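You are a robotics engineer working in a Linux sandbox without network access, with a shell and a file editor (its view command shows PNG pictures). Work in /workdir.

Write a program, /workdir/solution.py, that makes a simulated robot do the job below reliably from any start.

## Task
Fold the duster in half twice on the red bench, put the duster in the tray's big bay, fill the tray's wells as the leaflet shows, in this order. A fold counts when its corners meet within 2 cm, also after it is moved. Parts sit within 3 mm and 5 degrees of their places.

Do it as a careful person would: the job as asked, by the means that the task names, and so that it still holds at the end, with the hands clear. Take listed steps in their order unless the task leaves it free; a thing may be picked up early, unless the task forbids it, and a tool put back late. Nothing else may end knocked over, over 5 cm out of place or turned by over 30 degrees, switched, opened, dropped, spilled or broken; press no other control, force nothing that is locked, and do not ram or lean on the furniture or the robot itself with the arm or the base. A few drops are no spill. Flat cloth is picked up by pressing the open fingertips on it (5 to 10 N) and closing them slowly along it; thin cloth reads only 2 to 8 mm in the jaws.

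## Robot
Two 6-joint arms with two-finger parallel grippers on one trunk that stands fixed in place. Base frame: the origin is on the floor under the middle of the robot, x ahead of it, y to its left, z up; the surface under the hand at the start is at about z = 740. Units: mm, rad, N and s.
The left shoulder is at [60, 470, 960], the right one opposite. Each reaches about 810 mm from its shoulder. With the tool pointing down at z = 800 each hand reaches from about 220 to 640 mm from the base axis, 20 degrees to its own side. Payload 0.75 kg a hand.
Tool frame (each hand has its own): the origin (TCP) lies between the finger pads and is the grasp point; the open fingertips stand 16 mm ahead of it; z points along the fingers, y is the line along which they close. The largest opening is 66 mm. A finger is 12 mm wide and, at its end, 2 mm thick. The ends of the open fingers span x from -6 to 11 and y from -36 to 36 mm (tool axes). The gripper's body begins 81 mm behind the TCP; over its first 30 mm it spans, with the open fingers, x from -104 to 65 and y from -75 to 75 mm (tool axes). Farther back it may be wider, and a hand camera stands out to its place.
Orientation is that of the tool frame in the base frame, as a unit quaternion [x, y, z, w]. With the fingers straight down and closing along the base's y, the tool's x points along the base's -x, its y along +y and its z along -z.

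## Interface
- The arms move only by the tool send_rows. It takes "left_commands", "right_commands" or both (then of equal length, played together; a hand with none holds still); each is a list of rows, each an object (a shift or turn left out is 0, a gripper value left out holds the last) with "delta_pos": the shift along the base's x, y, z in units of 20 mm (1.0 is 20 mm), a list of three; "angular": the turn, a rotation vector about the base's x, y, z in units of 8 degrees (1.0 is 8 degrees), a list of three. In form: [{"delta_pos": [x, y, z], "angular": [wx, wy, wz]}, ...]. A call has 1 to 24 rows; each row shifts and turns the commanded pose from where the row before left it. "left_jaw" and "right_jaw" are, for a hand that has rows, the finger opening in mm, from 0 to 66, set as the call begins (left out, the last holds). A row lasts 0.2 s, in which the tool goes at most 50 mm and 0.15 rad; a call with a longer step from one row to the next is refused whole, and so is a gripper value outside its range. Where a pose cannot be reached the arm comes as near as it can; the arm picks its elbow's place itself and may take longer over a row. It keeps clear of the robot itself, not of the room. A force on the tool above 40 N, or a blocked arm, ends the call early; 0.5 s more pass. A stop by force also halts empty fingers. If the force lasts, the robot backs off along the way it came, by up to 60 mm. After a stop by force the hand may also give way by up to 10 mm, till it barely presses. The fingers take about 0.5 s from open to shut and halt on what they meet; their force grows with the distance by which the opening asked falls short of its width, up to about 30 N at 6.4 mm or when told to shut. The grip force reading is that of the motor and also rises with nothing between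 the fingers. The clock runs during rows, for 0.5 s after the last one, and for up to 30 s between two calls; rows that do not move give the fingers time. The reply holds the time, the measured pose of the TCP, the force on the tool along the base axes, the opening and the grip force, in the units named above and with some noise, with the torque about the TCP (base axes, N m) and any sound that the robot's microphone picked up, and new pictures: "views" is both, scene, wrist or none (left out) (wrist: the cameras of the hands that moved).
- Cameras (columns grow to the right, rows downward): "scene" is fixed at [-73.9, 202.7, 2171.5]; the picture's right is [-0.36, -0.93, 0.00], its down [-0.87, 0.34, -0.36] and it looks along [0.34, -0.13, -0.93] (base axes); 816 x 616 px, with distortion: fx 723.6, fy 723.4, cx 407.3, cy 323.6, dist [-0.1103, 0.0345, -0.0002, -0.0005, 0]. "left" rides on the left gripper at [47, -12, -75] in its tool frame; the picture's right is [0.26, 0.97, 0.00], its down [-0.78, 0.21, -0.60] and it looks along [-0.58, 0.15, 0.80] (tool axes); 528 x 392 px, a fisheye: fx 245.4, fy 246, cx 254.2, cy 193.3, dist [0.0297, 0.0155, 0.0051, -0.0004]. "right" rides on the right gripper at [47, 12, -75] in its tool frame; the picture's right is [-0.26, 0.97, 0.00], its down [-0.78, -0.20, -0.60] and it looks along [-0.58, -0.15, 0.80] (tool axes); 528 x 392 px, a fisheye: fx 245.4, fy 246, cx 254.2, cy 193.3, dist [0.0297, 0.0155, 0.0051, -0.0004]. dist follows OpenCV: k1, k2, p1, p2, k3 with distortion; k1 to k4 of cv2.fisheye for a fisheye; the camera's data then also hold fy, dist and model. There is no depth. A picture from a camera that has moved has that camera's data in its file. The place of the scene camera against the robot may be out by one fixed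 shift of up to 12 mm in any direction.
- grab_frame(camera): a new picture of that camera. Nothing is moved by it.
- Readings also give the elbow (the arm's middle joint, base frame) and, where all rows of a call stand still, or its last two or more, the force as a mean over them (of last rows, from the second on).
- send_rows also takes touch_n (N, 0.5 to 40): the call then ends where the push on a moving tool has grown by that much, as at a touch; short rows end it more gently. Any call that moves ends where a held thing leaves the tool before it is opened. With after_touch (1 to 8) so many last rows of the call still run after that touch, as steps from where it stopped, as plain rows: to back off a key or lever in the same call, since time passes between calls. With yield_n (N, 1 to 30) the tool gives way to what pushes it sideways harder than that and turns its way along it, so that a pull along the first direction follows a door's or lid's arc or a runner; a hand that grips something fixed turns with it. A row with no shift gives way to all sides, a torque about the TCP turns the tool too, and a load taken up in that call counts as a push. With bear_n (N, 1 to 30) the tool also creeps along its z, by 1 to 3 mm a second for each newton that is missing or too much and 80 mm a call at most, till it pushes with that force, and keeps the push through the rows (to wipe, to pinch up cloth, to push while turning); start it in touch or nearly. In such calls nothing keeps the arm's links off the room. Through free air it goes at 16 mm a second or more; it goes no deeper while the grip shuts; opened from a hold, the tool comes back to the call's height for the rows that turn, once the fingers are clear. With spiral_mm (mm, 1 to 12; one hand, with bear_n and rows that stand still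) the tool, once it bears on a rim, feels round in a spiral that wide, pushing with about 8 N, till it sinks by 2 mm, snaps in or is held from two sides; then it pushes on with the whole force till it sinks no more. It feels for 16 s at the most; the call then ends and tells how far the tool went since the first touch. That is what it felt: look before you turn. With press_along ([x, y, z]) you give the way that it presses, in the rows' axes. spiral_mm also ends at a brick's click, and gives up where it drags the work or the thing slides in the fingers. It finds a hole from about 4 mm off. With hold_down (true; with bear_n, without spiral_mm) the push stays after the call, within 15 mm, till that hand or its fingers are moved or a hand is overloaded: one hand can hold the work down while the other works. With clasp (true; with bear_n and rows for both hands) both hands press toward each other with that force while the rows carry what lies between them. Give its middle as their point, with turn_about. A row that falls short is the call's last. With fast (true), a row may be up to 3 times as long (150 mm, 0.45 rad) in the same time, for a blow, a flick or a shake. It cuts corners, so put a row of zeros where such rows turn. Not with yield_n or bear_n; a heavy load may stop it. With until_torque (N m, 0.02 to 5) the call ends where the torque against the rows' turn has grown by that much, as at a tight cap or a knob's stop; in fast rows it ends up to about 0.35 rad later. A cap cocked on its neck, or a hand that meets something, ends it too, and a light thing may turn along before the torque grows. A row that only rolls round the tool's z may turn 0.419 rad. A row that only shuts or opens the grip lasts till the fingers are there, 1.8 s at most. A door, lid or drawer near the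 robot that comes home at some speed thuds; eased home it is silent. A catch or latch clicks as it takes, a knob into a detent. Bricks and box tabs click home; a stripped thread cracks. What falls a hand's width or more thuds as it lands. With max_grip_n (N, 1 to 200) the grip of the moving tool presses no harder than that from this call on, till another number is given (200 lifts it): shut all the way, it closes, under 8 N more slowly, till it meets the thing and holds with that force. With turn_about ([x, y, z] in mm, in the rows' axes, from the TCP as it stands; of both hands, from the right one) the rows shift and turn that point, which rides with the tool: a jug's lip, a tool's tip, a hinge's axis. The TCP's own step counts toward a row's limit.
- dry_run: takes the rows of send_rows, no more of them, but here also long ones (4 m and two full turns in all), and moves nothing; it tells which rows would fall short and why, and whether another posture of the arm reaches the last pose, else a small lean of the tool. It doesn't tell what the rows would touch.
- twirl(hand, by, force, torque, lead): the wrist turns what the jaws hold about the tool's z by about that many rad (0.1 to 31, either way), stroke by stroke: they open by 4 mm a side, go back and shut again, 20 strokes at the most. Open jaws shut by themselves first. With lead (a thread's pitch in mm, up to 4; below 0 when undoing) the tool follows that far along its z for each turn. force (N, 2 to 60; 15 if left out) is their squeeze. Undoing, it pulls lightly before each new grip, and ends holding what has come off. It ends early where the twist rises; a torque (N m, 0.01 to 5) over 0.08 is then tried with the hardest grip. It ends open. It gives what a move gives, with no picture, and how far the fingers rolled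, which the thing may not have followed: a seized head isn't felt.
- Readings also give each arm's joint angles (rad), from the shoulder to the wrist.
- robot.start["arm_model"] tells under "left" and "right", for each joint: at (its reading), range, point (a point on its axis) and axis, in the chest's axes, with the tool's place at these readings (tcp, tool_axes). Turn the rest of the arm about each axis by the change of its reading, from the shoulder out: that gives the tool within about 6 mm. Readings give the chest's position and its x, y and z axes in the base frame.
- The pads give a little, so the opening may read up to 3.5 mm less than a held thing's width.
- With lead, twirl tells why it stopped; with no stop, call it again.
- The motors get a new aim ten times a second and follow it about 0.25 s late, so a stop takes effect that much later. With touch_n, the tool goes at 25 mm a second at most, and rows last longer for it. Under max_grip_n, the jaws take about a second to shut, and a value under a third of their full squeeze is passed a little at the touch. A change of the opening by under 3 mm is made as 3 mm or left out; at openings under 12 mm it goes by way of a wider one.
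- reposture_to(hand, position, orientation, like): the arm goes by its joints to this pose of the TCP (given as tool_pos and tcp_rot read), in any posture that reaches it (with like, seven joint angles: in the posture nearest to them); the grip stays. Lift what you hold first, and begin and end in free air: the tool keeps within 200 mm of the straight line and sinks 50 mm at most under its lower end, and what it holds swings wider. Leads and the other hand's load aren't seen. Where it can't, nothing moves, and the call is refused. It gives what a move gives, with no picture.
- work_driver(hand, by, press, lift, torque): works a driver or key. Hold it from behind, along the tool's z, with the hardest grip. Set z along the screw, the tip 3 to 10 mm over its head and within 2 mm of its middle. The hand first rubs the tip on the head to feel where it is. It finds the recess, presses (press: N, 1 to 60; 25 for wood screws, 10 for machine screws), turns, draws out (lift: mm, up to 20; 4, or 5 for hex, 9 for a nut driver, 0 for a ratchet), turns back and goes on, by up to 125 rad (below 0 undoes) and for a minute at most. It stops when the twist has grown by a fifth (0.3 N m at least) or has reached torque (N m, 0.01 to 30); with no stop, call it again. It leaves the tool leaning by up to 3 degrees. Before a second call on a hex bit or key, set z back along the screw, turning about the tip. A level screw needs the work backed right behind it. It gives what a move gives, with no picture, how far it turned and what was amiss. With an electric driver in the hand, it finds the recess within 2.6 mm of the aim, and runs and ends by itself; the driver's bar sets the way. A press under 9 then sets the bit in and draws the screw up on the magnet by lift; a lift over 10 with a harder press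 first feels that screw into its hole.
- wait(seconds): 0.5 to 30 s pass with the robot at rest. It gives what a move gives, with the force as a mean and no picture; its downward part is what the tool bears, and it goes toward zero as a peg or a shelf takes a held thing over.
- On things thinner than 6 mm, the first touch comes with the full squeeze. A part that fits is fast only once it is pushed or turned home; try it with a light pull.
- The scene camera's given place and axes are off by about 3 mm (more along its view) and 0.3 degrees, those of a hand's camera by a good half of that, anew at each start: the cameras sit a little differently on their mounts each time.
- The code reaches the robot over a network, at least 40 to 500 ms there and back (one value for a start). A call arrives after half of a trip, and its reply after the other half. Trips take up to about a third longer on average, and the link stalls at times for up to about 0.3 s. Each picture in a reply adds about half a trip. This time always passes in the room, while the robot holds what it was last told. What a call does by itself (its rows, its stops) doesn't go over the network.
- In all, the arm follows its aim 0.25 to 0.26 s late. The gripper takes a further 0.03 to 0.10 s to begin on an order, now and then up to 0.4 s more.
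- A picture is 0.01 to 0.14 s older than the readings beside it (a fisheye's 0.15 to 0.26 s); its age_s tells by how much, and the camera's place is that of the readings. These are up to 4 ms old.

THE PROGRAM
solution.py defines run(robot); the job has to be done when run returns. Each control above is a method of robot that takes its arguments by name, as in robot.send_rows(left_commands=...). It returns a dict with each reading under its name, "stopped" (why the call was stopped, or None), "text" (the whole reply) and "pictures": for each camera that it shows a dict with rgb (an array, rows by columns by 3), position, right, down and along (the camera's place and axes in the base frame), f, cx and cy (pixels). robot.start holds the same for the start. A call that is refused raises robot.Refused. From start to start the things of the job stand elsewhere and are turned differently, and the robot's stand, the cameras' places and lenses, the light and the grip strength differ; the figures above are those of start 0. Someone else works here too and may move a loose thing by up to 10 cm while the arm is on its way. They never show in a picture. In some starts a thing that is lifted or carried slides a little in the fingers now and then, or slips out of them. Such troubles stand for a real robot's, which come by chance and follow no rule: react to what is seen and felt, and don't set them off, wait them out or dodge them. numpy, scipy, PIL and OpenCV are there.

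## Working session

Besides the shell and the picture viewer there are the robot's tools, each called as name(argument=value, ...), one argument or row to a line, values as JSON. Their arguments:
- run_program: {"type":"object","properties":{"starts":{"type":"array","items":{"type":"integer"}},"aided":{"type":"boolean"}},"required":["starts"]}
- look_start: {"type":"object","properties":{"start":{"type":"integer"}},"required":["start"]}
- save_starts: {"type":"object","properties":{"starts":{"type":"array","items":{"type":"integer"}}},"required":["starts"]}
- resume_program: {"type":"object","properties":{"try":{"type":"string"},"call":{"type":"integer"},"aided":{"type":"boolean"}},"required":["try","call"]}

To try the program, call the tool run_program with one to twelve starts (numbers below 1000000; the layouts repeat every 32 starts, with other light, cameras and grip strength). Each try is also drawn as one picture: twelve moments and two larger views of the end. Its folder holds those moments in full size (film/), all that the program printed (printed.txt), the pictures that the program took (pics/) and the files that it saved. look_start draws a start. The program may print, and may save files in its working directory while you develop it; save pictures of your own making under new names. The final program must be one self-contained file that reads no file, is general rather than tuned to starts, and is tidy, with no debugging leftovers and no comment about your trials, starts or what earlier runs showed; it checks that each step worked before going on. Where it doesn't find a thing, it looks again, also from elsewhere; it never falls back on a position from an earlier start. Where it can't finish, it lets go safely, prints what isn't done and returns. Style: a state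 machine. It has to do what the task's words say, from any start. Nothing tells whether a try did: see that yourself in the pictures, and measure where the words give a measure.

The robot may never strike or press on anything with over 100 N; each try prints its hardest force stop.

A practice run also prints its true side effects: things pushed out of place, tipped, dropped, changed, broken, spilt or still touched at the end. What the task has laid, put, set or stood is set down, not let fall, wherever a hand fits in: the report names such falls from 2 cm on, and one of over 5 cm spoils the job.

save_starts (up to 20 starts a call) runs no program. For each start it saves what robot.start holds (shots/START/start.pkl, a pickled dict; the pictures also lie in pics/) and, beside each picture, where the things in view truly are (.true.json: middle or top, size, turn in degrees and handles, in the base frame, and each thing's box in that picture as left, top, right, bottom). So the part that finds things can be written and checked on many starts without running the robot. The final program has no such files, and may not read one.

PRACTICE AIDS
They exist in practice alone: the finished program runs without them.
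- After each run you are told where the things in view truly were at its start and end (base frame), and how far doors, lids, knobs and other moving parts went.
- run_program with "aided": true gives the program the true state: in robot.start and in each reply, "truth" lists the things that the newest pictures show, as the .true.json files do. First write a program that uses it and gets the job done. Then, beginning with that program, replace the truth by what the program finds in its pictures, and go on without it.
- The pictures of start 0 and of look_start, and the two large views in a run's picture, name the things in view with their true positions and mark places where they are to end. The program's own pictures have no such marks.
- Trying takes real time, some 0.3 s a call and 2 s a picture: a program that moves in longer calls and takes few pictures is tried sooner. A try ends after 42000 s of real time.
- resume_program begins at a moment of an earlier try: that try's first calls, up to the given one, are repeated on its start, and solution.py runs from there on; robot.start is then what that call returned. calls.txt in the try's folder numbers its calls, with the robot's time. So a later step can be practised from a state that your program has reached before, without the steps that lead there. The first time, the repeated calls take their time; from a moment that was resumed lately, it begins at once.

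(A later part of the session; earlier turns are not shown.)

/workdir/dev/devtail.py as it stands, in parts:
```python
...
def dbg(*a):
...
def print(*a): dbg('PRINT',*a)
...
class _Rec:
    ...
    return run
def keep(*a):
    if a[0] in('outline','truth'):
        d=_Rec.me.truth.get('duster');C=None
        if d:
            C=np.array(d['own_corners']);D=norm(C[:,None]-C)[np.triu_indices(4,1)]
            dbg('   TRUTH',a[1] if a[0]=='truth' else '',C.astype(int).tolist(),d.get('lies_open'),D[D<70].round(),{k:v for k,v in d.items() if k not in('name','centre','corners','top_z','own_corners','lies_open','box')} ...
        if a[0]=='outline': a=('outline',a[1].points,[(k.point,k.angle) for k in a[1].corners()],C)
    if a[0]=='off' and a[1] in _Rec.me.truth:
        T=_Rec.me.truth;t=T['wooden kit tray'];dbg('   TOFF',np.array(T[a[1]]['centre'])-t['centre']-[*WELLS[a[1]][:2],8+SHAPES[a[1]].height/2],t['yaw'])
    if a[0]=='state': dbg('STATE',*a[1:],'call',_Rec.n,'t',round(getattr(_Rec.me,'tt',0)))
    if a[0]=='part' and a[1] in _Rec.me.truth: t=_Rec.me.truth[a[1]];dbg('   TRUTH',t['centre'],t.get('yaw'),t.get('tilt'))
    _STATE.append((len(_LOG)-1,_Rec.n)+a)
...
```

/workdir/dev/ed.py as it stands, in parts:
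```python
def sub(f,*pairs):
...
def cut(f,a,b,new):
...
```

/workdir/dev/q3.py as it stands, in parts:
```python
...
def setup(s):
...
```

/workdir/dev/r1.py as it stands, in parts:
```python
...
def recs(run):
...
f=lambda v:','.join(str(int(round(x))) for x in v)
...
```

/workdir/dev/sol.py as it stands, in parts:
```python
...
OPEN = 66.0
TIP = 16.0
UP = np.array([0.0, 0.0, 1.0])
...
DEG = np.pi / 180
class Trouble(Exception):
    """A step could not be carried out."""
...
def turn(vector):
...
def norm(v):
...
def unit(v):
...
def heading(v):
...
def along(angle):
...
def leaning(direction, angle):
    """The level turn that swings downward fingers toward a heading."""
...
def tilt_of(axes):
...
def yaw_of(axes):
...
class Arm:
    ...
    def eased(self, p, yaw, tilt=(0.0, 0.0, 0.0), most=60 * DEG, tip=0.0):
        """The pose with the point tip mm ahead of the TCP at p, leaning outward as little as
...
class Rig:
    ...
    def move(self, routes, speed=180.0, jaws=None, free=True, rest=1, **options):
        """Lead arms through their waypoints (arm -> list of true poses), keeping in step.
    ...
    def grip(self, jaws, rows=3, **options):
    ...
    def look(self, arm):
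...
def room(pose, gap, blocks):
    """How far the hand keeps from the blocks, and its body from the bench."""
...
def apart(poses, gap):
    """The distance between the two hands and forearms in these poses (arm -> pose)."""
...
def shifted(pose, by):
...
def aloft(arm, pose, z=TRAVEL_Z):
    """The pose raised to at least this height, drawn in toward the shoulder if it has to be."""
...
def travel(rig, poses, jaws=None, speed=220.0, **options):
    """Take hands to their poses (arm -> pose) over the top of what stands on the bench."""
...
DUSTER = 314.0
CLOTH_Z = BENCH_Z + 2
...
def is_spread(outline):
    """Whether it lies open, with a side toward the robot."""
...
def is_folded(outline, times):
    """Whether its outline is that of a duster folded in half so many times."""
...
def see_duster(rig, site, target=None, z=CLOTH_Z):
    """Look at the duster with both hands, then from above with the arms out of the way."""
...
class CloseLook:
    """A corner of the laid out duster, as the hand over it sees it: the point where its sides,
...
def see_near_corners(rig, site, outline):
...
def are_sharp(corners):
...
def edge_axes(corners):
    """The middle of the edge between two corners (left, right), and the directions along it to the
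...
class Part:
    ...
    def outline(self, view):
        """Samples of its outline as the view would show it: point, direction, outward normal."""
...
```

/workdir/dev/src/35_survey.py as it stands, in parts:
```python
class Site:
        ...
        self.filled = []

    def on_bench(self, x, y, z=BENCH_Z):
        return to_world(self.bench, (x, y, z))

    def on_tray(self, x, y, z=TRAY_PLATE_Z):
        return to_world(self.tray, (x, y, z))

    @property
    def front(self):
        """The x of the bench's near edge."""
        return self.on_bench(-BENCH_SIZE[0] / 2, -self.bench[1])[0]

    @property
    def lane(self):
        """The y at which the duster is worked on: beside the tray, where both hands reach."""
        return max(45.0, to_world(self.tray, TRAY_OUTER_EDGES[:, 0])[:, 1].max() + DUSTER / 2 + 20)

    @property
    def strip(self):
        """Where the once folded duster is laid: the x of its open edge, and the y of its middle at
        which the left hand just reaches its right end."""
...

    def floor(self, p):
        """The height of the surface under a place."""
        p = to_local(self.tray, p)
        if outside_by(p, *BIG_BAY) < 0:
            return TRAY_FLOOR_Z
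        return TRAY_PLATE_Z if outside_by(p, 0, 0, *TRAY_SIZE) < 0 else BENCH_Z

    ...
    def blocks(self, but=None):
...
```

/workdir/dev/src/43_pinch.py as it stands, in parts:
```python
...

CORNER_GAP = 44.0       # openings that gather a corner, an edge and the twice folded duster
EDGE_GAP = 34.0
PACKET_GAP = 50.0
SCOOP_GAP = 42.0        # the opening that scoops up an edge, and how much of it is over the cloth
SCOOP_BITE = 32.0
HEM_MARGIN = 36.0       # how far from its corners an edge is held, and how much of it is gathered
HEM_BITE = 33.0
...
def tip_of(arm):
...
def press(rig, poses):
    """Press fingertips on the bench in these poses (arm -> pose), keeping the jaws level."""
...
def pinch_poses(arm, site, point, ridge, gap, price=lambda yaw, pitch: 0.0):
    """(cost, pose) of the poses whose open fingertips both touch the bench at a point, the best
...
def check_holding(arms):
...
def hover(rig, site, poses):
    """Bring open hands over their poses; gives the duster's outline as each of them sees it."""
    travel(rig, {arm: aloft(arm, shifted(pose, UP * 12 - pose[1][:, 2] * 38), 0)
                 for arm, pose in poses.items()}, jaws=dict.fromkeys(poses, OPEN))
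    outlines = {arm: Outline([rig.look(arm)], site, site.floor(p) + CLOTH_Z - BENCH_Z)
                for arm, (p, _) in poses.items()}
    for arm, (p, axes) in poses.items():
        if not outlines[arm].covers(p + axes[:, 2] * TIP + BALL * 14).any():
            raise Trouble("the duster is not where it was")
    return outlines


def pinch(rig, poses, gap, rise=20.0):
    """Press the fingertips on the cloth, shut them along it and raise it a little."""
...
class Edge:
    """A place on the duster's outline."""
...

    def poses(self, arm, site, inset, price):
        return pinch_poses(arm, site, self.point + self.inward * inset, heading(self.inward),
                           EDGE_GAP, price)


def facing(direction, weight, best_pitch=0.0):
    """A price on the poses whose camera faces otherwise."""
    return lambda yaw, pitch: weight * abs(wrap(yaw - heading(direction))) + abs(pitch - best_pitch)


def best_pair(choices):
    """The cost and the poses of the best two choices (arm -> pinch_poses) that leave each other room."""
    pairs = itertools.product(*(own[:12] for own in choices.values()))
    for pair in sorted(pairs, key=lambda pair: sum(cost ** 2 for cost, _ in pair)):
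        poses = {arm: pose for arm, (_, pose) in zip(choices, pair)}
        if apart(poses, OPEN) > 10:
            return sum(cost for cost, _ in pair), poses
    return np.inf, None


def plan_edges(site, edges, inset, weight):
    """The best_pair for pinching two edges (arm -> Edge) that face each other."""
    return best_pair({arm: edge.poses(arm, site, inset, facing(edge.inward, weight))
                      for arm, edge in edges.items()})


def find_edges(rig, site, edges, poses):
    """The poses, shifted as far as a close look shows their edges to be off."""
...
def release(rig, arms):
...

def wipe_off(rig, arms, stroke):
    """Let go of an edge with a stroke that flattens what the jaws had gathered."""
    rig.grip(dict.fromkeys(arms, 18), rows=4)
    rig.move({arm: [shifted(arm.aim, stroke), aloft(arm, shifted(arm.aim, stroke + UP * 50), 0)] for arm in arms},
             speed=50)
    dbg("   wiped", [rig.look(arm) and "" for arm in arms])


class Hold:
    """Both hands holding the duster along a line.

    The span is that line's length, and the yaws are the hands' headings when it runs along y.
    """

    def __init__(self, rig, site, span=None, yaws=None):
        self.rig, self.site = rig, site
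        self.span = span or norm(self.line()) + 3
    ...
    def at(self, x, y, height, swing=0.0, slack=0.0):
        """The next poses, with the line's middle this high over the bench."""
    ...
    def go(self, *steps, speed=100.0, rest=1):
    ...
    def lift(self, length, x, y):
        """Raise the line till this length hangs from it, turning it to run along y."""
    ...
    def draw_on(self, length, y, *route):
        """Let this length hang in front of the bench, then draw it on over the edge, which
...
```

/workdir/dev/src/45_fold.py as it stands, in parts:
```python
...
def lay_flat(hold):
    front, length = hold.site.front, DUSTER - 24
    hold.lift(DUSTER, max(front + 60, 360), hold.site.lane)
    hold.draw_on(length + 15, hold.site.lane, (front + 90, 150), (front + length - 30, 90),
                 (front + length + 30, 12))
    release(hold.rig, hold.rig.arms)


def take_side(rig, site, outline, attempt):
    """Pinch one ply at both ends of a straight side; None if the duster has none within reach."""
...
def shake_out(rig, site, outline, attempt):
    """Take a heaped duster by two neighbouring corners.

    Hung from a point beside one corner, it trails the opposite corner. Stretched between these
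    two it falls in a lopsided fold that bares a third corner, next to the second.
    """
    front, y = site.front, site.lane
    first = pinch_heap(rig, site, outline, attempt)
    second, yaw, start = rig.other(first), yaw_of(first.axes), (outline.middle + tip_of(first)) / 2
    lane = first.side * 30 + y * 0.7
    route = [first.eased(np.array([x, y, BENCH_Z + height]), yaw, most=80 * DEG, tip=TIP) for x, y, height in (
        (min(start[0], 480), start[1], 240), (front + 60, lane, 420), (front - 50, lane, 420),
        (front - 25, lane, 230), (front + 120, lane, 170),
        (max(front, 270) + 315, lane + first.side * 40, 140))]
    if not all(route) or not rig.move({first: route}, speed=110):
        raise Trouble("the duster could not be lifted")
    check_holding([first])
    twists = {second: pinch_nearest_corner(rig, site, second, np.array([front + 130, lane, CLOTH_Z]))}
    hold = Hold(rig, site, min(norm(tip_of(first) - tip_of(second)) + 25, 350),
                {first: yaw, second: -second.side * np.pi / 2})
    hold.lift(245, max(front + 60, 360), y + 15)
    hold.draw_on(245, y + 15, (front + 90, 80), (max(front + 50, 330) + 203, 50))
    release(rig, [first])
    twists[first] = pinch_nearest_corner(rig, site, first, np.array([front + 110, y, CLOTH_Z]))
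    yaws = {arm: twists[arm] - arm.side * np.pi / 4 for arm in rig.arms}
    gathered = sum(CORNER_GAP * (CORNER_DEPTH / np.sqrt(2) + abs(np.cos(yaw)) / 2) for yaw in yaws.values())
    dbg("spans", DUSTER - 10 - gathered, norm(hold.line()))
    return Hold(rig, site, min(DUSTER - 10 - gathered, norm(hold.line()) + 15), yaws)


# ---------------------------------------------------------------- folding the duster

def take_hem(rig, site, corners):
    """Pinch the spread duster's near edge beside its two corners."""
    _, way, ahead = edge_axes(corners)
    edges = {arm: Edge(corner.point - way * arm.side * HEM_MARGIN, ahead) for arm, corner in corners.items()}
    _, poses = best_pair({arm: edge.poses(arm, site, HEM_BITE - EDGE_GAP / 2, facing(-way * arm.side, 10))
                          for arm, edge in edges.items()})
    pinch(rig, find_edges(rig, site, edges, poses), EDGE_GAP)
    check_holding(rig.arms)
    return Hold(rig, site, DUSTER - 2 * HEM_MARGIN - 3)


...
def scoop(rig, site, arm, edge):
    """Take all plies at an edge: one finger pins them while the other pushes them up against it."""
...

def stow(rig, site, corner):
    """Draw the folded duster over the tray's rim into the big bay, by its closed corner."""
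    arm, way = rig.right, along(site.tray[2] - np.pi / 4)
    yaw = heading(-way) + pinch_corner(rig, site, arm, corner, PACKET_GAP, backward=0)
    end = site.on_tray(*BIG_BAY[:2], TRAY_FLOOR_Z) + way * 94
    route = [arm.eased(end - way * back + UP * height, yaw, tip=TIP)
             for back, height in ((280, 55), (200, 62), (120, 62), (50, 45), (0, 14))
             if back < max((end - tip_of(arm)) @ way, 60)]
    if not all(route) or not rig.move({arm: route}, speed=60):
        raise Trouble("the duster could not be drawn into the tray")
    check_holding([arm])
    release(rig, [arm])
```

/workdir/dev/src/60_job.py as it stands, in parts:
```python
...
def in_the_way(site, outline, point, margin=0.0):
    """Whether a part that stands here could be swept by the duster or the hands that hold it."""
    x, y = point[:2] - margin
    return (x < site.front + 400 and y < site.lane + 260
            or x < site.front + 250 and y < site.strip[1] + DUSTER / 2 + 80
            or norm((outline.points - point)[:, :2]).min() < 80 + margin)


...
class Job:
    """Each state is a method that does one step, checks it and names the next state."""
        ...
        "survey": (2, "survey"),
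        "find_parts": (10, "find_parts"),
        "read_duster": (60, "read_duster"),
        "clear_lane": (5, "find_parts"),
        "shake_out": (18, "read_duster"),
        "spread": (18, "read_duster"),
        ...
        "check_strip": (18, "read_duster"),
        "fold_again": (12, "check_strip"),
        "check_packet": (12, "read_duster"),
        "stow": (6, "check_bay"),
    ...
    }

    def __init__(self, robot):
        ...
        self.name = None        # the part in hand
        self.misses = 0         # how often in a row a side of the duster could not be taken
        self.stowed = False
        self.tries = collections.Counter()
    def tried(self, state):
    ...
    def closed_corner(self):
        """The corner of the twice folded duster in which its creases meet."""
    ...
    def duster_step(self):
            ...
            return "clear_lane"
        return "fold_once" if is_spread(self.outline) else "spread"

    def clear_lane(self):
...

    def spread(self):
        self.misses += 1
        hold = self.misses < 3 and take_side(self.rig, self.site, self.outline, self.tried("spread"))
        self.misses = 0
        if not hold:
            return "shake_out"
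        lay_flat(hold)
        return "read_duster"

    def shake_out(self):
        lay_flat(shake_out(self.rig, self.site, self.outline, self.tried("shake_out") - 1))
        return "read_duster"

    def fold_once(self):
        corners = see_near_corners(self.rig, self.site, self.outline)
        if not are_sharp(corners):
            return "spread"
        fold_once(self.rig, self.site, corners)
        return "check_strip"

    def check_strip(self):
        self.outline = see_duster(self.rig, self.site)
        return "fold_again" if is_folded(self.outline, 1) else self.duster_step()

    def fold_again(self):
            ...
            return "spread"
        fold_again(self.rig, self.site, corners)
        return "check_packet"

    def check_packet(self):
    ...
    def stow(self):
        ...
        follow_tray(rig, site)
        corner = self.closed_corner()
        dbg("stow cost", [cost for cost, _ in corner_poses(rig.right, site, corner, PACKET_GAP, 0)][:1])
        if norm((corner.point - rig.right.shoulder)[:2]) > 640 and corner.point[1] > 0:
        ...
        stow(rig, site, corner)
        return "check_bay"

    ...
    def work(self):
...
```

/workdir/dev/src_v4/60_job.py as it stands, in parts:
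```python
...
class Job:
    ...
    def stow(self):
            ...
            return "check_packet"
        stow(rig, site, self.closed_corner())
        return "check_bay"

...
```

```bash
cd /workdir/dev; cp -r src src_v5; python3 - <<'E'
from r1 import *
print([r['gap'] for r in recs(51) if r['tag']=='carried'])
print([f(r['ends'][:,:2].ravel()) for r in recs(51) if r['tag']=='over' and r['v']=='D'])
from ed import *
P='src/43_pinch.py'
cut(P,'CORNER_GAP = ','CORNER_DEPTH','''CORNER_GAP = 44.0       # openings that gather a corner, an edge and the twice folded duster
EDGE_GAP = 34.0
PACKET_GAP = 50.0
HEM_GAP, HEM_BITE = 30.0, 29.0          # the opening at a hem, and how much of it is over the cloth
SCOOP_GAP, SCOOP_BITE = 42.0, 32.0      # the same for two plies
''')
cut(P,'    def poses(self, arm, site, inset','def facing','''    def poses(self, arm, site, inset, gap, price):
        return pinch_poses(arm, site, self.point + self.inward * inset, heading(self.inward), gap, price)


''')
cut(P,'def best_pair','def plan_edges','''def best_pair(choices, gap=OPEN):
    """The cost and the poses of the best two choices (arm -> pinch_poses) that leave each other room."""
    pairs = itertools.product(*(own[:30] for own in choices.values()))
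    for pair in sorted(pairs, key=lambda pair: sum(cost ** 2 for cost, _ in pair)):
        poses = {arm: pose for arm, (_, pose) in zip(choices, pair)}
        if apart(poses, gap) > 10:
            return sum(cost for cost, _ in pair), poses
    return np.inf, None


''')
sub(P,'edge.poses(arm, site, inset, facing','edge.poses(arm, site, inset, EDGE_GAP, facing')
cut(P,'def wipe_off','class Hold','''def scoop(rig, poses, inward):
    """Take all plies at an edge: one finger pins them while the other pushes them up against it."""
    poses = {arm: (p + UP, turn(leaning(heading(inward), 2.5 * DEG)) @ axes) for arm, (p, axes) in poses.items()}
    rig.move({arm: [shifted(pose, UP * 18)] for arm, pose in poses.items()}, jaws=dict.fromkeys(poses, SCOOP_GAP))
    press(rig, poses)
    dbg("   scoop", [(a.name[0], round(yaw_of(a.axes) / DEG), round(norm(tilt_of(a.axes)) / DEG), a.p - p[0], a.force.round(), rig.look(a) and "") for a, p in poses.items()])
    for gap, lead in zip(np.linspace(SCOOP_GAP, 0, 4)[1:], (4, 0, 0)):
        rig.move({arm: [shifted(arm.aim, inward * (SCOOP_GAP / 6 + lead))] for arm in poses},
                 jaws=dict.fromkeys(poses, gap), free=False, max_grip_n=40)
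    rig.grip(dict.fromkeys(poses, 0), rows=4)
    rig.move({arm: [shifted(pose, inward * SCOOP_GAP / 2 + UP * 20)] for arm, pose in poses.items()}, speed=60)
    dbg("   scooped", [arm.gap for arm in poses], [tip_of(arm) for arm in poses])


''')
F='src/45_fold.py'
sub(F,'''(front + length - 30, 90),
                 (front + length + 30, 12))''','''(end - 60, 90), (end, 12))''',"    hold.lift(DUSTER, max","    end = hold.site.hem + length\n    hold.lift(DUSTER, max")
cut(F,'def take_hem','def stow','''def hem_poses(rig, site, points, inward, gap, bite, facings):
    """Poses that shut across a hem at these points (arm -> point), the cameras facing given ways."""
    ridge = heading(inward) + np.pi / 2
    _, poses = best_pair({arm: pinch_poses(arm, site, point + inward * (bite - gap / 2), ridge, gap,
                                           facing(facings[arm], 8)) for arm, point in points.items()}, gap)
    return find_edges(rig, site, {arm: Edge(point, inward) for arm, point in points.items()}, poses)


def fold(hold, y, width, margin, bite):
    """Hang the duster from its held hem, draw its lower half onto the bench and lay that hem over
    the trailing one. The left hand holds it this margin from its corner.

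    The hem is let go a little above the lower half, which lets what the jaws had gathered unfold.
    """
    rig, site, length = hold.rig, hold.site, DUSTER - bite
    hold.lift(length, max(site.front + 60, hold.middle()[0]), y)
    hold.draw_on(length, y, (site.front + 90, 150), (site.hem + length - 40, 100))
    hold.go(*(hold.at(site.hem + ahead, y, height) for ahead, height in ((165, 112), (105, 98), (65, 60))),
            speed=80, rest=2)
    ends = {arm: CloseLook(rig.look(arm), site, np.array([site.hem, y + arm.side * width / 2, CLOTH_Z]),
                           np.array([along(0), along(-arm.side * np.pi / 2)])) for arm in rig.arms}
    keep("rec", "over", dict(ends=np.array([e.point for e in ends.values()]), blunt=np.array([min(e.blunt, 99) for e in ends.values()])))
    middle, way, ahead = edge_axes(ends)
    if not are_sharp(ends) or abs(2 * norm(ends[rig.left].point - middle) - width) > 20:
        hold.go(hold.at(site.hem + length - 40, y, 90), hold.at(site.hem + length, y, 12))
        release(rig, rig.arms)
        raise Trouble("the duster's trailing hem did not lie flat")
    if width < DUSTER:
        middle = ends[rig.left].point - way * (margin + hold.span / 2)
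    for _ in range(2):
        hold.go(hold.at(*(middle + ahead * (bite - 2))[:2], LET_GO_HEIGHT, heading(ahead)), speed=60, rest=2)
    keep("rec", "down", dict(tips=np.array([tip_of(a) for a in rig.arms]), x=[rig.look(a) and 0 for a in rig.arms]))
    rig.grip(dict.fromkeys(rig.arms, 50), rows=5)
    rig.move({arm: [shifted(pose, UP * 40)] for arm, pose in hold.last.items()}, speed=60)
    keep("rec", "laid", dict(h=LET_GO_HEIGHT, x=[rig.look(a) and 0 for a in rig.arms]))


def fold_once(rig, site, corners):
    """Fold the spread duster, held by its near hem."""
    (_, way, ahead), margin = edge_axes(corners), HEM_MARGIN
    points = {arm: corner.point - way * arm.side * margin for arm, corner in corners.items()}
    keep("rec", "before", dict(margin=margin))
    pinch(rig, hem_poses(rig, site, points, ahead, HEM_GAP, HEM_BITE, {arm: -way * arm.side for arm in points}),
          HEM_GAP)
    check_holding(rig.arms)
    fold(Hold(rig, site, DUSTER - 2 * margin - 3), STRIP_Y, DUSTER, margin, HEM_BITE)


def fold_again(rig, site, corner):
    """Fold the once folded duster, held by its right end; corner is the open one of that end."""
    ahead, margin = corner.ways[0], END_MARGIN
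    inward = np.cross(UP, ahead)
    points = {rig.left: corner.point + ahead * margin, rig.right: corner.point + ahead * (DUSTER / 2 - 15)}
    keep("rec", "strip", dict(margin=margin))
    scoop(rig, hem_poses(rig, site, points, inward, SCOOP_GAP, SCOOP_BITE, dict.fromkeys(points, ahead)), inward)
    check_holding(rig.arms)
    fold(Hold(rig, site), PACKET_Y, DUSTER / 2, margin, SCOOP_BITE)


def smooth(rig, site, corner, inward):
    """Stroke the twice folded duster's open corner flat, while the right hand holds it down."""
    arm, holder = rig.arms
    stroke = -inward * 85
    _, poses = best_pair({
        arm: [(cost, pose) for cost, pose in pinch_poses(arm, site, corner + inward * 72, heading(inward), 22,
                                                         facing(inward, 0.3, 21 * DEG))
              if room(shifted(pose, stroke), 22, site.blocks()) > 5],
        holder: pinch_poses(holder, site, corner + inward * 180, heading(inward), 14)}, 22)
    if not poses:
        raise Trouble("the hands have no room to smooth the duster")
    travel(rig, {arm: shifted(poses[arm], UP * 30 - inward * 20), holder: shifted(poses[holder], UP * 30)},
           jaws={arm: WIPE_GAP, holder: 14})
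    press(rig, {holder: shifted(poses[holder], UP * 2)})
    rig.move({arm: [shifted(poses[arm], step) for step in (UP * 22, UP * 2, stroke + UP * 2, stroke + UP * 50)]},
             speed=50)
    dbg("   smoothed", [(round(yaw_of(p[1]) / DEG), round(norm(tilt_of(p[1])) / DEG)) for p in poses.values()])
    rig.move({holder: [shifted(poses[holder], UP * 50)]}, speed=80)


''')
sub(F,"# ---------------------------------------------------------------- folding the duster\n","""# ---------------------------------------------------------------- folding the duster

STRIP_Y, PACKET_Y = 77.0, 20.0      # where it is laid after each fold, for both hands to reach it
HEM_MARGIN, END_MARGIN = 30.0, 18.0
LET_GO_HEIGHT = 30.0
WIPE_GAP = 20.0

""")
cut('src/35_survey.py','    @property\n    def strip','    def floor','''    @property
    def hem(self):
        """The x at which the duster's near hem is laid: on the bench and clear of the robot."""
        return max(self.front + 25, 312.0)

''')
J='src/60_job.py'
sub(J,"site.strip[1] + DUSTER","STRIP_Y + DUSTER","x < site.front + 400","x < site.hem + 345","x < site.front + 250","x < site.hem + 200",
'''        self.misses = 0         # how often in a row a side of the duster could not be taken
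''','''        self.setbacks = 0       # since the duster was last laid flat
''','''        return "fold_once" if is_spread(self.outline) else "spread"
''','''        if self.setbacks > 1:
            return "shake_out"
        return "fold_once" if is_spread(self.outline) and not self.setbacks else "spread"
''','''        "check_packet": (12''','''        "smooth": (12, "check_packet"),
        "check_packet": (12''','''(12, "check_strip")''','''(12, "read_duster")''')
cut(J,'    def spread(self)','    def check_strip','''    def spread(self):
        self.setbacks += 1
        hold = take_side(self.rig, self.site, self.outline, self.tried("spread"))
        if not hold:
            return "shake_out"
        lay_flat(hold)
        self.setbacks = 0
        return "read_duster"

    def shake_out(self):
        self.setbacks = 0
        lay_flat(shake_out(self.rig, self.site, self.outline, self.tried("shake_out") - 1))
        return "read_duster"

    def fold_once(self):
        self.setbacks += 1
        corners = see_near_corners(self.rig, self.site, self.outline)
        if not are_sharp(corners):
            return "spread"
        fold_once(self.rig, self.site, corners)
        return "check_strip"

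''')
sub(J,'''        fold_again(self.rig, self.site, corners)
        return "check_packet"
''','''        fold_again(self.rig, self.site, corners[self.rig.right])
        return "smooth"

    def smooth(self):
        self.outline = see_duster(self.rig, self.site)
        if not is_folded(self.outline, 2):
            return self.duster_step()
        frame = self.outline.frame()
        smooth(self.rig, self.site, frame[0], unit(frame[2] - frame[0]))
        return "check_packet"
''')
cut(J,'        corner = self.closed_corner()\n','        return "check_bay"','        stow(rig, site, self.closed_corner())\n')
E
cat >> devtail.py <<'E'
import json as _js
def TC(): return np.array(_Rec.me.truth['duster']['own_corners']) if 'duster' in _Rec.me.truth else np.zeros((4,3))
def rec(tag,**k): dbg('REC',_js.dumps(dict(tag=tag,C=TC().round(1).tolist(),**{a:(np.round(b,1).tolist() if isinstance(b,np.ndarray) else b) for a,b in k.items()})))
E
sed -i "s/^def keep(\*a):/def keep(*a):\n    if a[0]=='rec': return rec(a[1],**a[2])/" devtail.py
cat > exp29.py <<'E'

class Job3(Job):
    STATES={k:(999 if v[0]>11 else v[0],v[1]) for k,v in Job.STATES.items()}
    def peek(s,tag):
        g=s.rig;F=s.outline.frame();L=g.left;d=unit(F[2]-F[0])
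        travel(g,{L:L.eased(F[0]+d*25+UP*75,heading(d),tip=TIP)},jaws={L:OPEN});g.look(L);rec(tag,F=F)
    def fold_once(s):
        global HEM_MARGIN,LET_GO_HEIGHT
        HEM_MARGIN,LET_GO_HEIGHT=int(RNG.choice([20,36])),int(RNG.choice([30,42]))
        return Job.fold_once(s)
    def fold_again(s):
        global END_MARGIN,LET_GO_HEIGHT
        END_MARGIN,LET_GO_HEIGHT=int(RNG.choice([15,22])),int(RNG.choice([32,44]))
        return Job.fold_again(s)
    def smooth(s):
        s.outline=see_duster(s.rig,s.site)
        if not is_folded(s.outline,2): return s.duster_step()
        s.peek('F2');frame=s.outline.frame()
        smooth(s.rig, s.site, frame[0], unit(frame[2] - frame[0]))
        return "check_packet"
    def stow(s):
        s.peek('W0')
        if s.rig.robot.tt<LIMIT-250: return s.duster_step()
        travel(s.rig,{s.rig.left:s.rig.left.rest});r=Job.stow(s);s.rig.look(s.rig.right);rec('near');return r
    def next_part(s): return 'done'
    def read_duster(s): return 'done' if s.rig.robot.tt>LIMIT else Job.read_duster(s)
LIMIT=1500
def run(robot):
    global RNG
    RNG=np.random.default_rng(int(abs(robot.start['left_tool_pos'][0])*1000+robot.start['right_tool_pos'][2]*10))
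    Job3(robot).work()
E
./build.sh exp29.py; python3 lint.py | grep -v RNG
cat > q6.py <<'E'
from q3 import *
import time
for st,dx,dy,rot in ((22,0,0,0),(22,-8,12,4),(22,10,12,-4),(0,-8,-12,-4),(4,0,0,0),(9,0,0,0),(9,8,12,3)):
  g,site,d,T=setup(st);L,R=g.arms;ahead=along(rot*DEG);inward=np.cross(UP,ahead);K=np.array([site.hem+dx,STRIP_Y-157+dy,742]);t=time.time()
  pts={L:K+ahead*20,R:K+ahead*142}
  _,poses=best_pair({a:pinch_poses(a,site,p+inward*11,heading(ahead),42,facing(ahead,8)) for a,p in pts.items()},42)
  D=lambda P:P and ' '.join('%d/%d'%(yaw_of(p[1])/DEG,norm(tilt_of(p[1]))/DEG) for p in P.values())
  out=[D(poses)]
  if poses:
    for a in g.arms: a.p,a.axes=a.aim=shifted(poses[a],inward*21+UP*20)
    h=Hold(g,site);h.go=lambda *s,**k:out.append(D(s[-1]));y=PACKET_Y
    try:
      h.lift(282,max(site.front+60,h.middle()[0]),y);h.draw_on(282,y,(site.front+90,150),(site.hem+242,100));h.go(h.at(site.hem+65,y,60));h.go(h.at(site.hem+20,y,30))
    except Trouble as e: out.append(str(e))
  K=np.array([site.hem+dx,PACKET_Y+78+dy,742]);inward=along((rot-45)*DEG)
  _, poses = best_pair({L:[(c,p) for c,p in pinch_poses(L,site,K+inward*72,heading(inward),22,facing(inward,.3,21*DEG)) if room(shifted(p,-inward*85),22,site.blocks())>5],R:pinch_poses(R,site,K+inward*180,heading(inward),14)},22)
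  print(st,*out,'wipe',D(poses),round(time.time()-t,1),sep=' | ')
E
python3 q6.py
```

```text
[2.0, 2.3, 3.1, 2.3, 2.3, 2.3, 2.3, 2.2, 2.2]
UNDEFINED smooth smooth
unused ['_b64', '_time', '_zl', 'lattice', 'restore']
unused attrs ['__getattr__']Traceback (most recent call last):
  File "<stdin>", line 3, in <module>
TypeError: list indices must be integers or slices, not tuple
Traceback (most recent call last):
  File "/workdir/dev/q6.py", line 4, in <module>
    g,site,d,T=setup(st);L,R=g.arms;ahead=along(rot*DEG);inward=np.cross(UP,ahead);K=np.array([site.hem+dx,STRIP_Y-157+dy,742]);t=time.time()
                                                                                               ^^^^^^^^
AttributeError: 'Site' object has no attribute 'hem'
```

```bash
ls /tmp/bash_jobs.$UID/ | tail -3; ls /tmp/bash_jobs.$UID/$(ls -t /tmp/bash_jobs.$UID/ | head -1); grep -rl "def hem_poses" /tmp 2>/dev/null | head
```

```text
cf54362107da
pid
stderr
stdout
waiter
```

```bash
cd /workdir/dev; cat > e1.py <<'E'
from ed import *
P='src/43_pinch.py'
cut(P,'CORNER_GAP = ','CORNER_DEPTH','''CORNER_GAP = 44.0       # openings that gather a corner, an edge and the twice folded duster
EDGE_GAP = 34.0
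PACKET_GAP = 50.0
HEM_GAP, HEM_BITE = 30.0, 29.0          # the opening at a hem, and how much of it is over the cloth
SCOOP_GAP, SCOOP_BITE = 42.0, 32.0      # the same for two plies
''')
cut(P,'    def poses(self, arm, site, inset','def facing','''    def poses(self, arm, site, inset, gap, price):
        return pinch_poses(arm, site, self.point + self.inward * inset, heading(self.inward), gap, price)


''')
cut(P,'def best_pair','def plan_edges','''def best_pair(choices, gap=OPEN):
    """The cost and the poses of the best two choices (arm -> pinch_poses) that leave each other room."""
    pairs = itertools.product(*(own[:30] for own in choices.values()))
    for pair in sorted(pairs, key=lambda pair: sum(cost ** 2 for cost, _ in pair)):
        poses = {arm: pose for arm, (_, pose) in zip(choices, pair)}
        if apart(poses, gap) > 10:
            return sum(cost for cost, _ in pair), poses
    return np.inf, None


''')
sub(P,'edge.poses(arm, site, inset, facing','edge.poses(arm, site, inset, EDGE_GAP, facing')
cut(P,'def wipe_off','class Hold','''def scoop(rig, poses, inward):
    """Take all plies at an edge: one finger pins them while the other pushes them up against it."""
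    poses = {arm: (p + UP, turn(leaning(heading(inward), 2.5 * DEG)) @ axes) for arm, (p, axes) in poses.items()}
    rig.move({arm: [shifted(pose, UP * 18)] for arm, pose in poses.items()}, jaws=dict.fromkeys(poses, SCOOP_GAP))
    press(rig, poses)
    dbg("   scoop", [(a.name[0], round(yaw_of(a.axes) / DEG), round(norm(tilt_of(a.axes)) / DEG), a.p - p[0], a.force.round(), rig.look(a) and "") for a, p in poses.items()])
    for gap, lead in zip(np.linspace(SCOOP_GAP, 0, 4)[1:], (4, 0, 0)):
        rig.move({arm: [shifted(arm.aim, inward * (SCOOP_GAP / 6 + lead))] for arm in poses},
                 jaws=dict.fromkeys(poses, gap), free=False, max_grip_n=40)
    rig.grip(dict.fromkeys(poses, 0), rows=4)
    rig.move({arm: [shifted(pose, inward * SCOOP_GAP / 2 + UP * 20)] for arm, pose in poses.items()}, speed=60)
    dbg("   scooped", [arm.gap for arm in poses], [tip_of(arm) for arm in poses])


''')
F='src/45_fold.py'
sub(F,'''(front + length - 30, 90),
                 (front + length + 30, 12))''','''(end - 60, 90), (end, 12))''',"    hold.lift(DUSTER, max","    end = hold.site.hem + length - 10\n    hold.lift(DUSTER, max")
cut(F,'def take_hem','def stow','''def hem_poses(rig, site, points, inward, gap, bite, facings):
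    """Poses that shut across a hem at these points (arm -> point), the cameras facing given ways."""
    ridge = heading(inward) + np.pi / 2
    _, poses = best_pair({arm: pinch_poses(arm, site, point + inward * (bite - gap / 2), ridge, gap,
                                           facing(facings[arm], 8)) for arm, point in points.items()}, gap)
    return find_edges(rig, site, {arm: Edge(point, inward) for arm, point in points.items()}, poses)


def fold(hold, y, width, margin, bite):
    """Hang the duster from its held hem, draw its lower half onto the bench and lay that hem over
    the trailing one. The left hand holds it this margin from its corner.

    The hem is let go a little above the lower half, which lets what the jaws had gathered unfold.
    """
    rig, site, length = hold.rig, hold.site, DUSTER - bite
    hold.lift(length, max(site.front + 60, hold.middle()[0]), y)
    hold.draw_on(length, y, (site.front + 90, 150), (site.hem + length - 40, 100))
    hold.go(*(hold.at(site.hem + ahead, y, height) for ahead, height in ((165, 112), (105, 98), (65, 60))),
            speed=80, rest=2)
    ends = {arm: CloseLook(rig.look(arm), site, np.array([site.hem, y + arm.side * width / 2, CLOTH_Z]),
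                           np.array([along(0), along(-arm.side * np.pi / 2)])) for arm in rig.arms}
    keep("rec", "over", dict(ends=np.array([e.point for e in ends.values()]), blunt=np.array([min(e.blunt, 99) for e in ends.values()])))
    middle, way, ahead = edge_axes(ends)
    if not are_sharp(ends) or abs(2 * norm(ends[rig.left].point - middle) - width) > 20:
        hold.go(hold.at(site.hem + length - 40, y, 90), hold.at(site.hem + length, y, 12))
        release(rig, rig.arms)
        raise Trouble("the duster's trailing hem did not lie flat")
    if width < DUSTER:
        middle = ends[rig.left].point - way * (margin + hold.span / 2)
    for _ in range(2):
        hold.go(hold.at(*(middle + ahead * (bite - 2))[:2], LET_GO_HEIGHT, heading(ahead)), speed=60, rest=2)
    keep("rec", "down", dict(tips=np.array([tip_of(a) for a in rig.arms]), x=[rig.look(a) and 0 for a in rig.arms]))
    rig.grip(dict.fromkeys(rig.arms, 50), rows=5)
    rig.move({arm: [shifted(pose, UP * 40)] for arm, pose in hold.last.items()}, speed=60)
    keep("rec", "laid", dict(h=LET_GO_HEIGHT, x=[rig.look(a) and 0 for a in rig.arms]))


def fold_once(rig, site, corners):
    """Fold the spread duster, held by its near hem."""
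    (_, way, ahead), margin = edge_axes(corners), HEM_MARGIN
    points = {arm: corner.point - way * arm.side * margin for arm, corner in corners.items()}
    keep("rec", "before", dict(margin=margin))
    pinch(rig, hem_poses(rig, site, points, ahead, HEM_GAP, HEM_BITE, {arm: -way * arm.side for arm in points}),
          HEM_GAP)
    check_holding(rig.arms)
    fold(Hold(rig, site, DUSTER - 2 * margin - 3), STRIP_Y, DUSTER, margin, HEM_BITE)


def fold_again(rig, site, corner):
    """Fold the once folded duster, held by its right end; corner is the open one of that end."""
    ahead, margin = corner.ways[0], END_MARGIN
    inward = np.cross(UP, ahead)
    points = {rig.left: corner.point + ahead * margin, rig.right: corner.point + ahead * (DUSTER / 2 - 15)}
    keep("rec", "strip", dict(margin=margin))
    scoop(rig, hem_poses(rig, site, points, inward, SCOOP_GAP, SCOOP_BITE, dict.fromkeys(points, ahead)), inward)
    check_holding(rig.arms)
    fold(Hold(rig, site), PACKET_Y, DUSTER / 2, margin, SCOOP_BITE)


def smooth(rig, site, corner, inward):
    """Stroke the twice folded duster's open corner flat, while the right hand holds it down."""
    arm, holder = rig.arms
    stroke = -inward * 85
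    _, poses = best_pair({
        arm: [(cost, pose) for cost, pose in pinch_poses(arm, site, corner + inward * 72, heading(inward), 22,
                                                         facing(inward, 0.3, 21 * DEG))
              if room(shifted(pose, stroke), 22, site.blocks()) > 5],
        holder: pinch_poses(holder, site, corner + inward * 180, heading(inward), 14)}, 22)
    if not poses:
        raise Trouble("the hands have no room to smooth the duster")
    travel(rig, {arm: shifted(poses[arm], UP * 30 - inward * 20), holder: shifted(poses[holder], UP * 30)},
           jaws={arm: WIPE_GAP, holder: 14})
    press(rig, {holder: shifted(poses[holder], UP * 2)})
    rig.move({arm: [shifted(poses[arm], step) for step in (UP * 22, UP * 2, stroke + UP * 2, stroke + UP * 50)]},
             speed=50)
    dbg("   smoothed", [(round(yaw_of(p[1]) / DEG), round(norm(tilt_of(p[1])) / DEG)) for p in poses.values()])
    rig.move({holder: [shifted(poses[holder], UP * 50)]}, speed=80)


''')
sub(F,"# ---------------------------------------------------------------- folding the duster\n","""# ---------------------------------------------------------------- folding the duster

STRIP_Y, PACKET_Y = 77.0, 20.0      # where it is laid after each fold, for both hands to reach it
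HEM_MARGIN, END_MARGIN = 30.0, 18.0
LET_GO_HEIGHT = 30.0
WIPE_GAP = 20.0

""")
cut('src/35_survey.py','    @property\n    def strip','    def floor','''    @property
    def hem(self):
        """The x at which the duster's near hem is laid: on the bench and clear of the robot."""
        return max(self.front + 25, 312.0)

''')
J='src/60_job.py'
sub(J,"site.strip[1] + DUSTER","STRIP_Y + DUSTER","x < site.front + 400","x < site.hem + 345","x < site.front + 250","x < site.hem + 200",
'''        self.misses = 0         # how often in a row a side of the duster could not be taken
''','''        self.setbacks = 0       # since the duster was last laid flat
''','''        return "fold_once" if is_spread(self.outline) else "spread"
''','''        if self.setbacks > 1:
            return "shake_out"
        return "fold_once" if is_spread(self.outline) and not self.setbacks else "spread"
''','''        "check_packet": (12''','''        "smooth": (12, "check_packet"),
        "check_packet": (12''','''(12, "check_strip")''','''(12, "read_duster")''')
cut(J,'    def spread(self)','    def check_strip','''    def spread(self):
        self.setbacks += 1
        hold = take_side(self.rig, self.site, self.outline, self.tried("spread"))
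        if not hold:
            return "shake_out"
        lay_flat(hold)
        self.setbacks = 0
        return "read_duster"

    def shake_out(self):
        self.setbacks = 0
        lay_flat(shake_out(self.rig, self.site, self.outline, self.tried("shake_out") - 1))
        return "read_duster"

    def fold_once(self):
        self.setbacks += 1
        corners = see_near_corners(self.rig, self.site, self.outline)
        if not are_sharp(corners):
            return "spread"
        fold_once(self.rig, self.site, corners)
        return "check_strip"

''')
sub(J,'''        fold_again(self.rig, self.site, corners)
        return "check_packet"
''','''        fold_again(self.rig, self.site, corners[self.rig.right])
        return "smooth"

    def smooth(self):
        self.outline = see_duster(self.rig, self.site)
        if not is_folded(self.outline, 2):
            return self.duster_step()
        frame = self.outline.frame()
        smooth(self.rig, self.site, frame[0], unit(frame[2] - frame[0]))
        return "check_packet"
''')
cut(J,'        corner = self.closed_corner()\n','        return "check_bay"','        stow(rig, site, self.closed_corner())\n')
E
python3 e1.py && ./build.sh exp29.py; python3 lint.py | grep -v RNG; python3 q6.py
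```

```text
unused ['WRIST_REACH', '_b64', '_time', '_zl', 'lattice', 'restore']
unused attrs ['__getattr__']
22 | 0/27 0/7 | -90/25 -88/18 | -87/25 -81/19 | -91/22 -92/23 | -89/22 -90/21 | -89/23 -90/21 | wipe | -69/21 -57/27 | 2.5
22 | 4/27 -8/7 | -91/24 -92/19 | -87/24 -81/20 | -94/22 -100/23 | -89/22 -94/23 | -89/22 -91/22 | wipe | -77/27 -64/21 | 3.0
22 | -4/27 -4/0 | -90/25 -89/22 | -89/24 -78/22 | -90/22 -90/23 | -89/22 -90/22 | -89/23 -90/21 | wipe | -49/21 -61/27 | 2.4
0 | -4/27 -4/0 | -87/24 -87/19 | -87/24 -81/20 | -91/22 -92/23 | -89/22 -90/22 | -89/23 -90/21 | wipe | -85/27 -49/14 | 3.0
4 | 0/35 0/0 | -87/24 -87/19 | -87/24 -87/18 | -91/22 -92/23 | -89/22 -90/22 | -89/23 -90/21 | wipe | -32/21 -57/27 | 2.5
9 | 0/42 0/7 | -90/21 -88/26 | -90/22 -88/22 | -90/26 -89/31 | -90/24 -89/21 | -90/24 -89/20 | wipe | -32/27 -81/27 | 2.6
9 | None | wipe | -18/35 90/42 | 1.3
```

```bash
cd /workdir/dev; python3 - <<'E'
from ed import *
sub('src/43_pinch.py','''    travel(rig, {arm: aloft(arm, shifted(pose, UP * 12 - pose[1][:, 2] * 38), 0)
                 for arm, pose in poses.items()}, jaws=dict.fromkeys(poses, OPEN))
''','''    above = {arm: aloft(arm, shifted(pose, UP * 12 - pose[1][:, 2] * 38), 0) for arm, pose in poses.items()}
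    if len(poses) == 2 and norm(poses[rig.left][0] - poses[rig.right][0]) < 200:
        travel(rig, {rig.right: above[rig.right]})
    travel(rig, above, jaws=dict.fromkeys(poses, OPEN))
''')
sub('src/45_fold.py','STRIP_Y, PACKET_Y = 77.0, 20.0      # where it is laid after each fold, for both hands to reach it','PACKET_Y = 20.0','STRIP_Y, DUSTER','site.strip_y, DUSTER')
sub('src/60_job.py','STRIP_Y','site.strip_y')
sub('src/35_survey.py','    def floor','''    @property
    def strip_y(self):
        """Where the once folded duster is laid for both hands to reach its right end."""
        return 200 - 0.4 * self.hem

    def floor''')
cut('src/00_head.py','WRIST_REACH','OPEN =','')
E
./build.sh exp29.py; python3 lint.py | grep -v RNG
```

```text
unused ['_b64', '_time', '_zl', 'lattice', 'restore']
unused attrs ['__getattr__']
```

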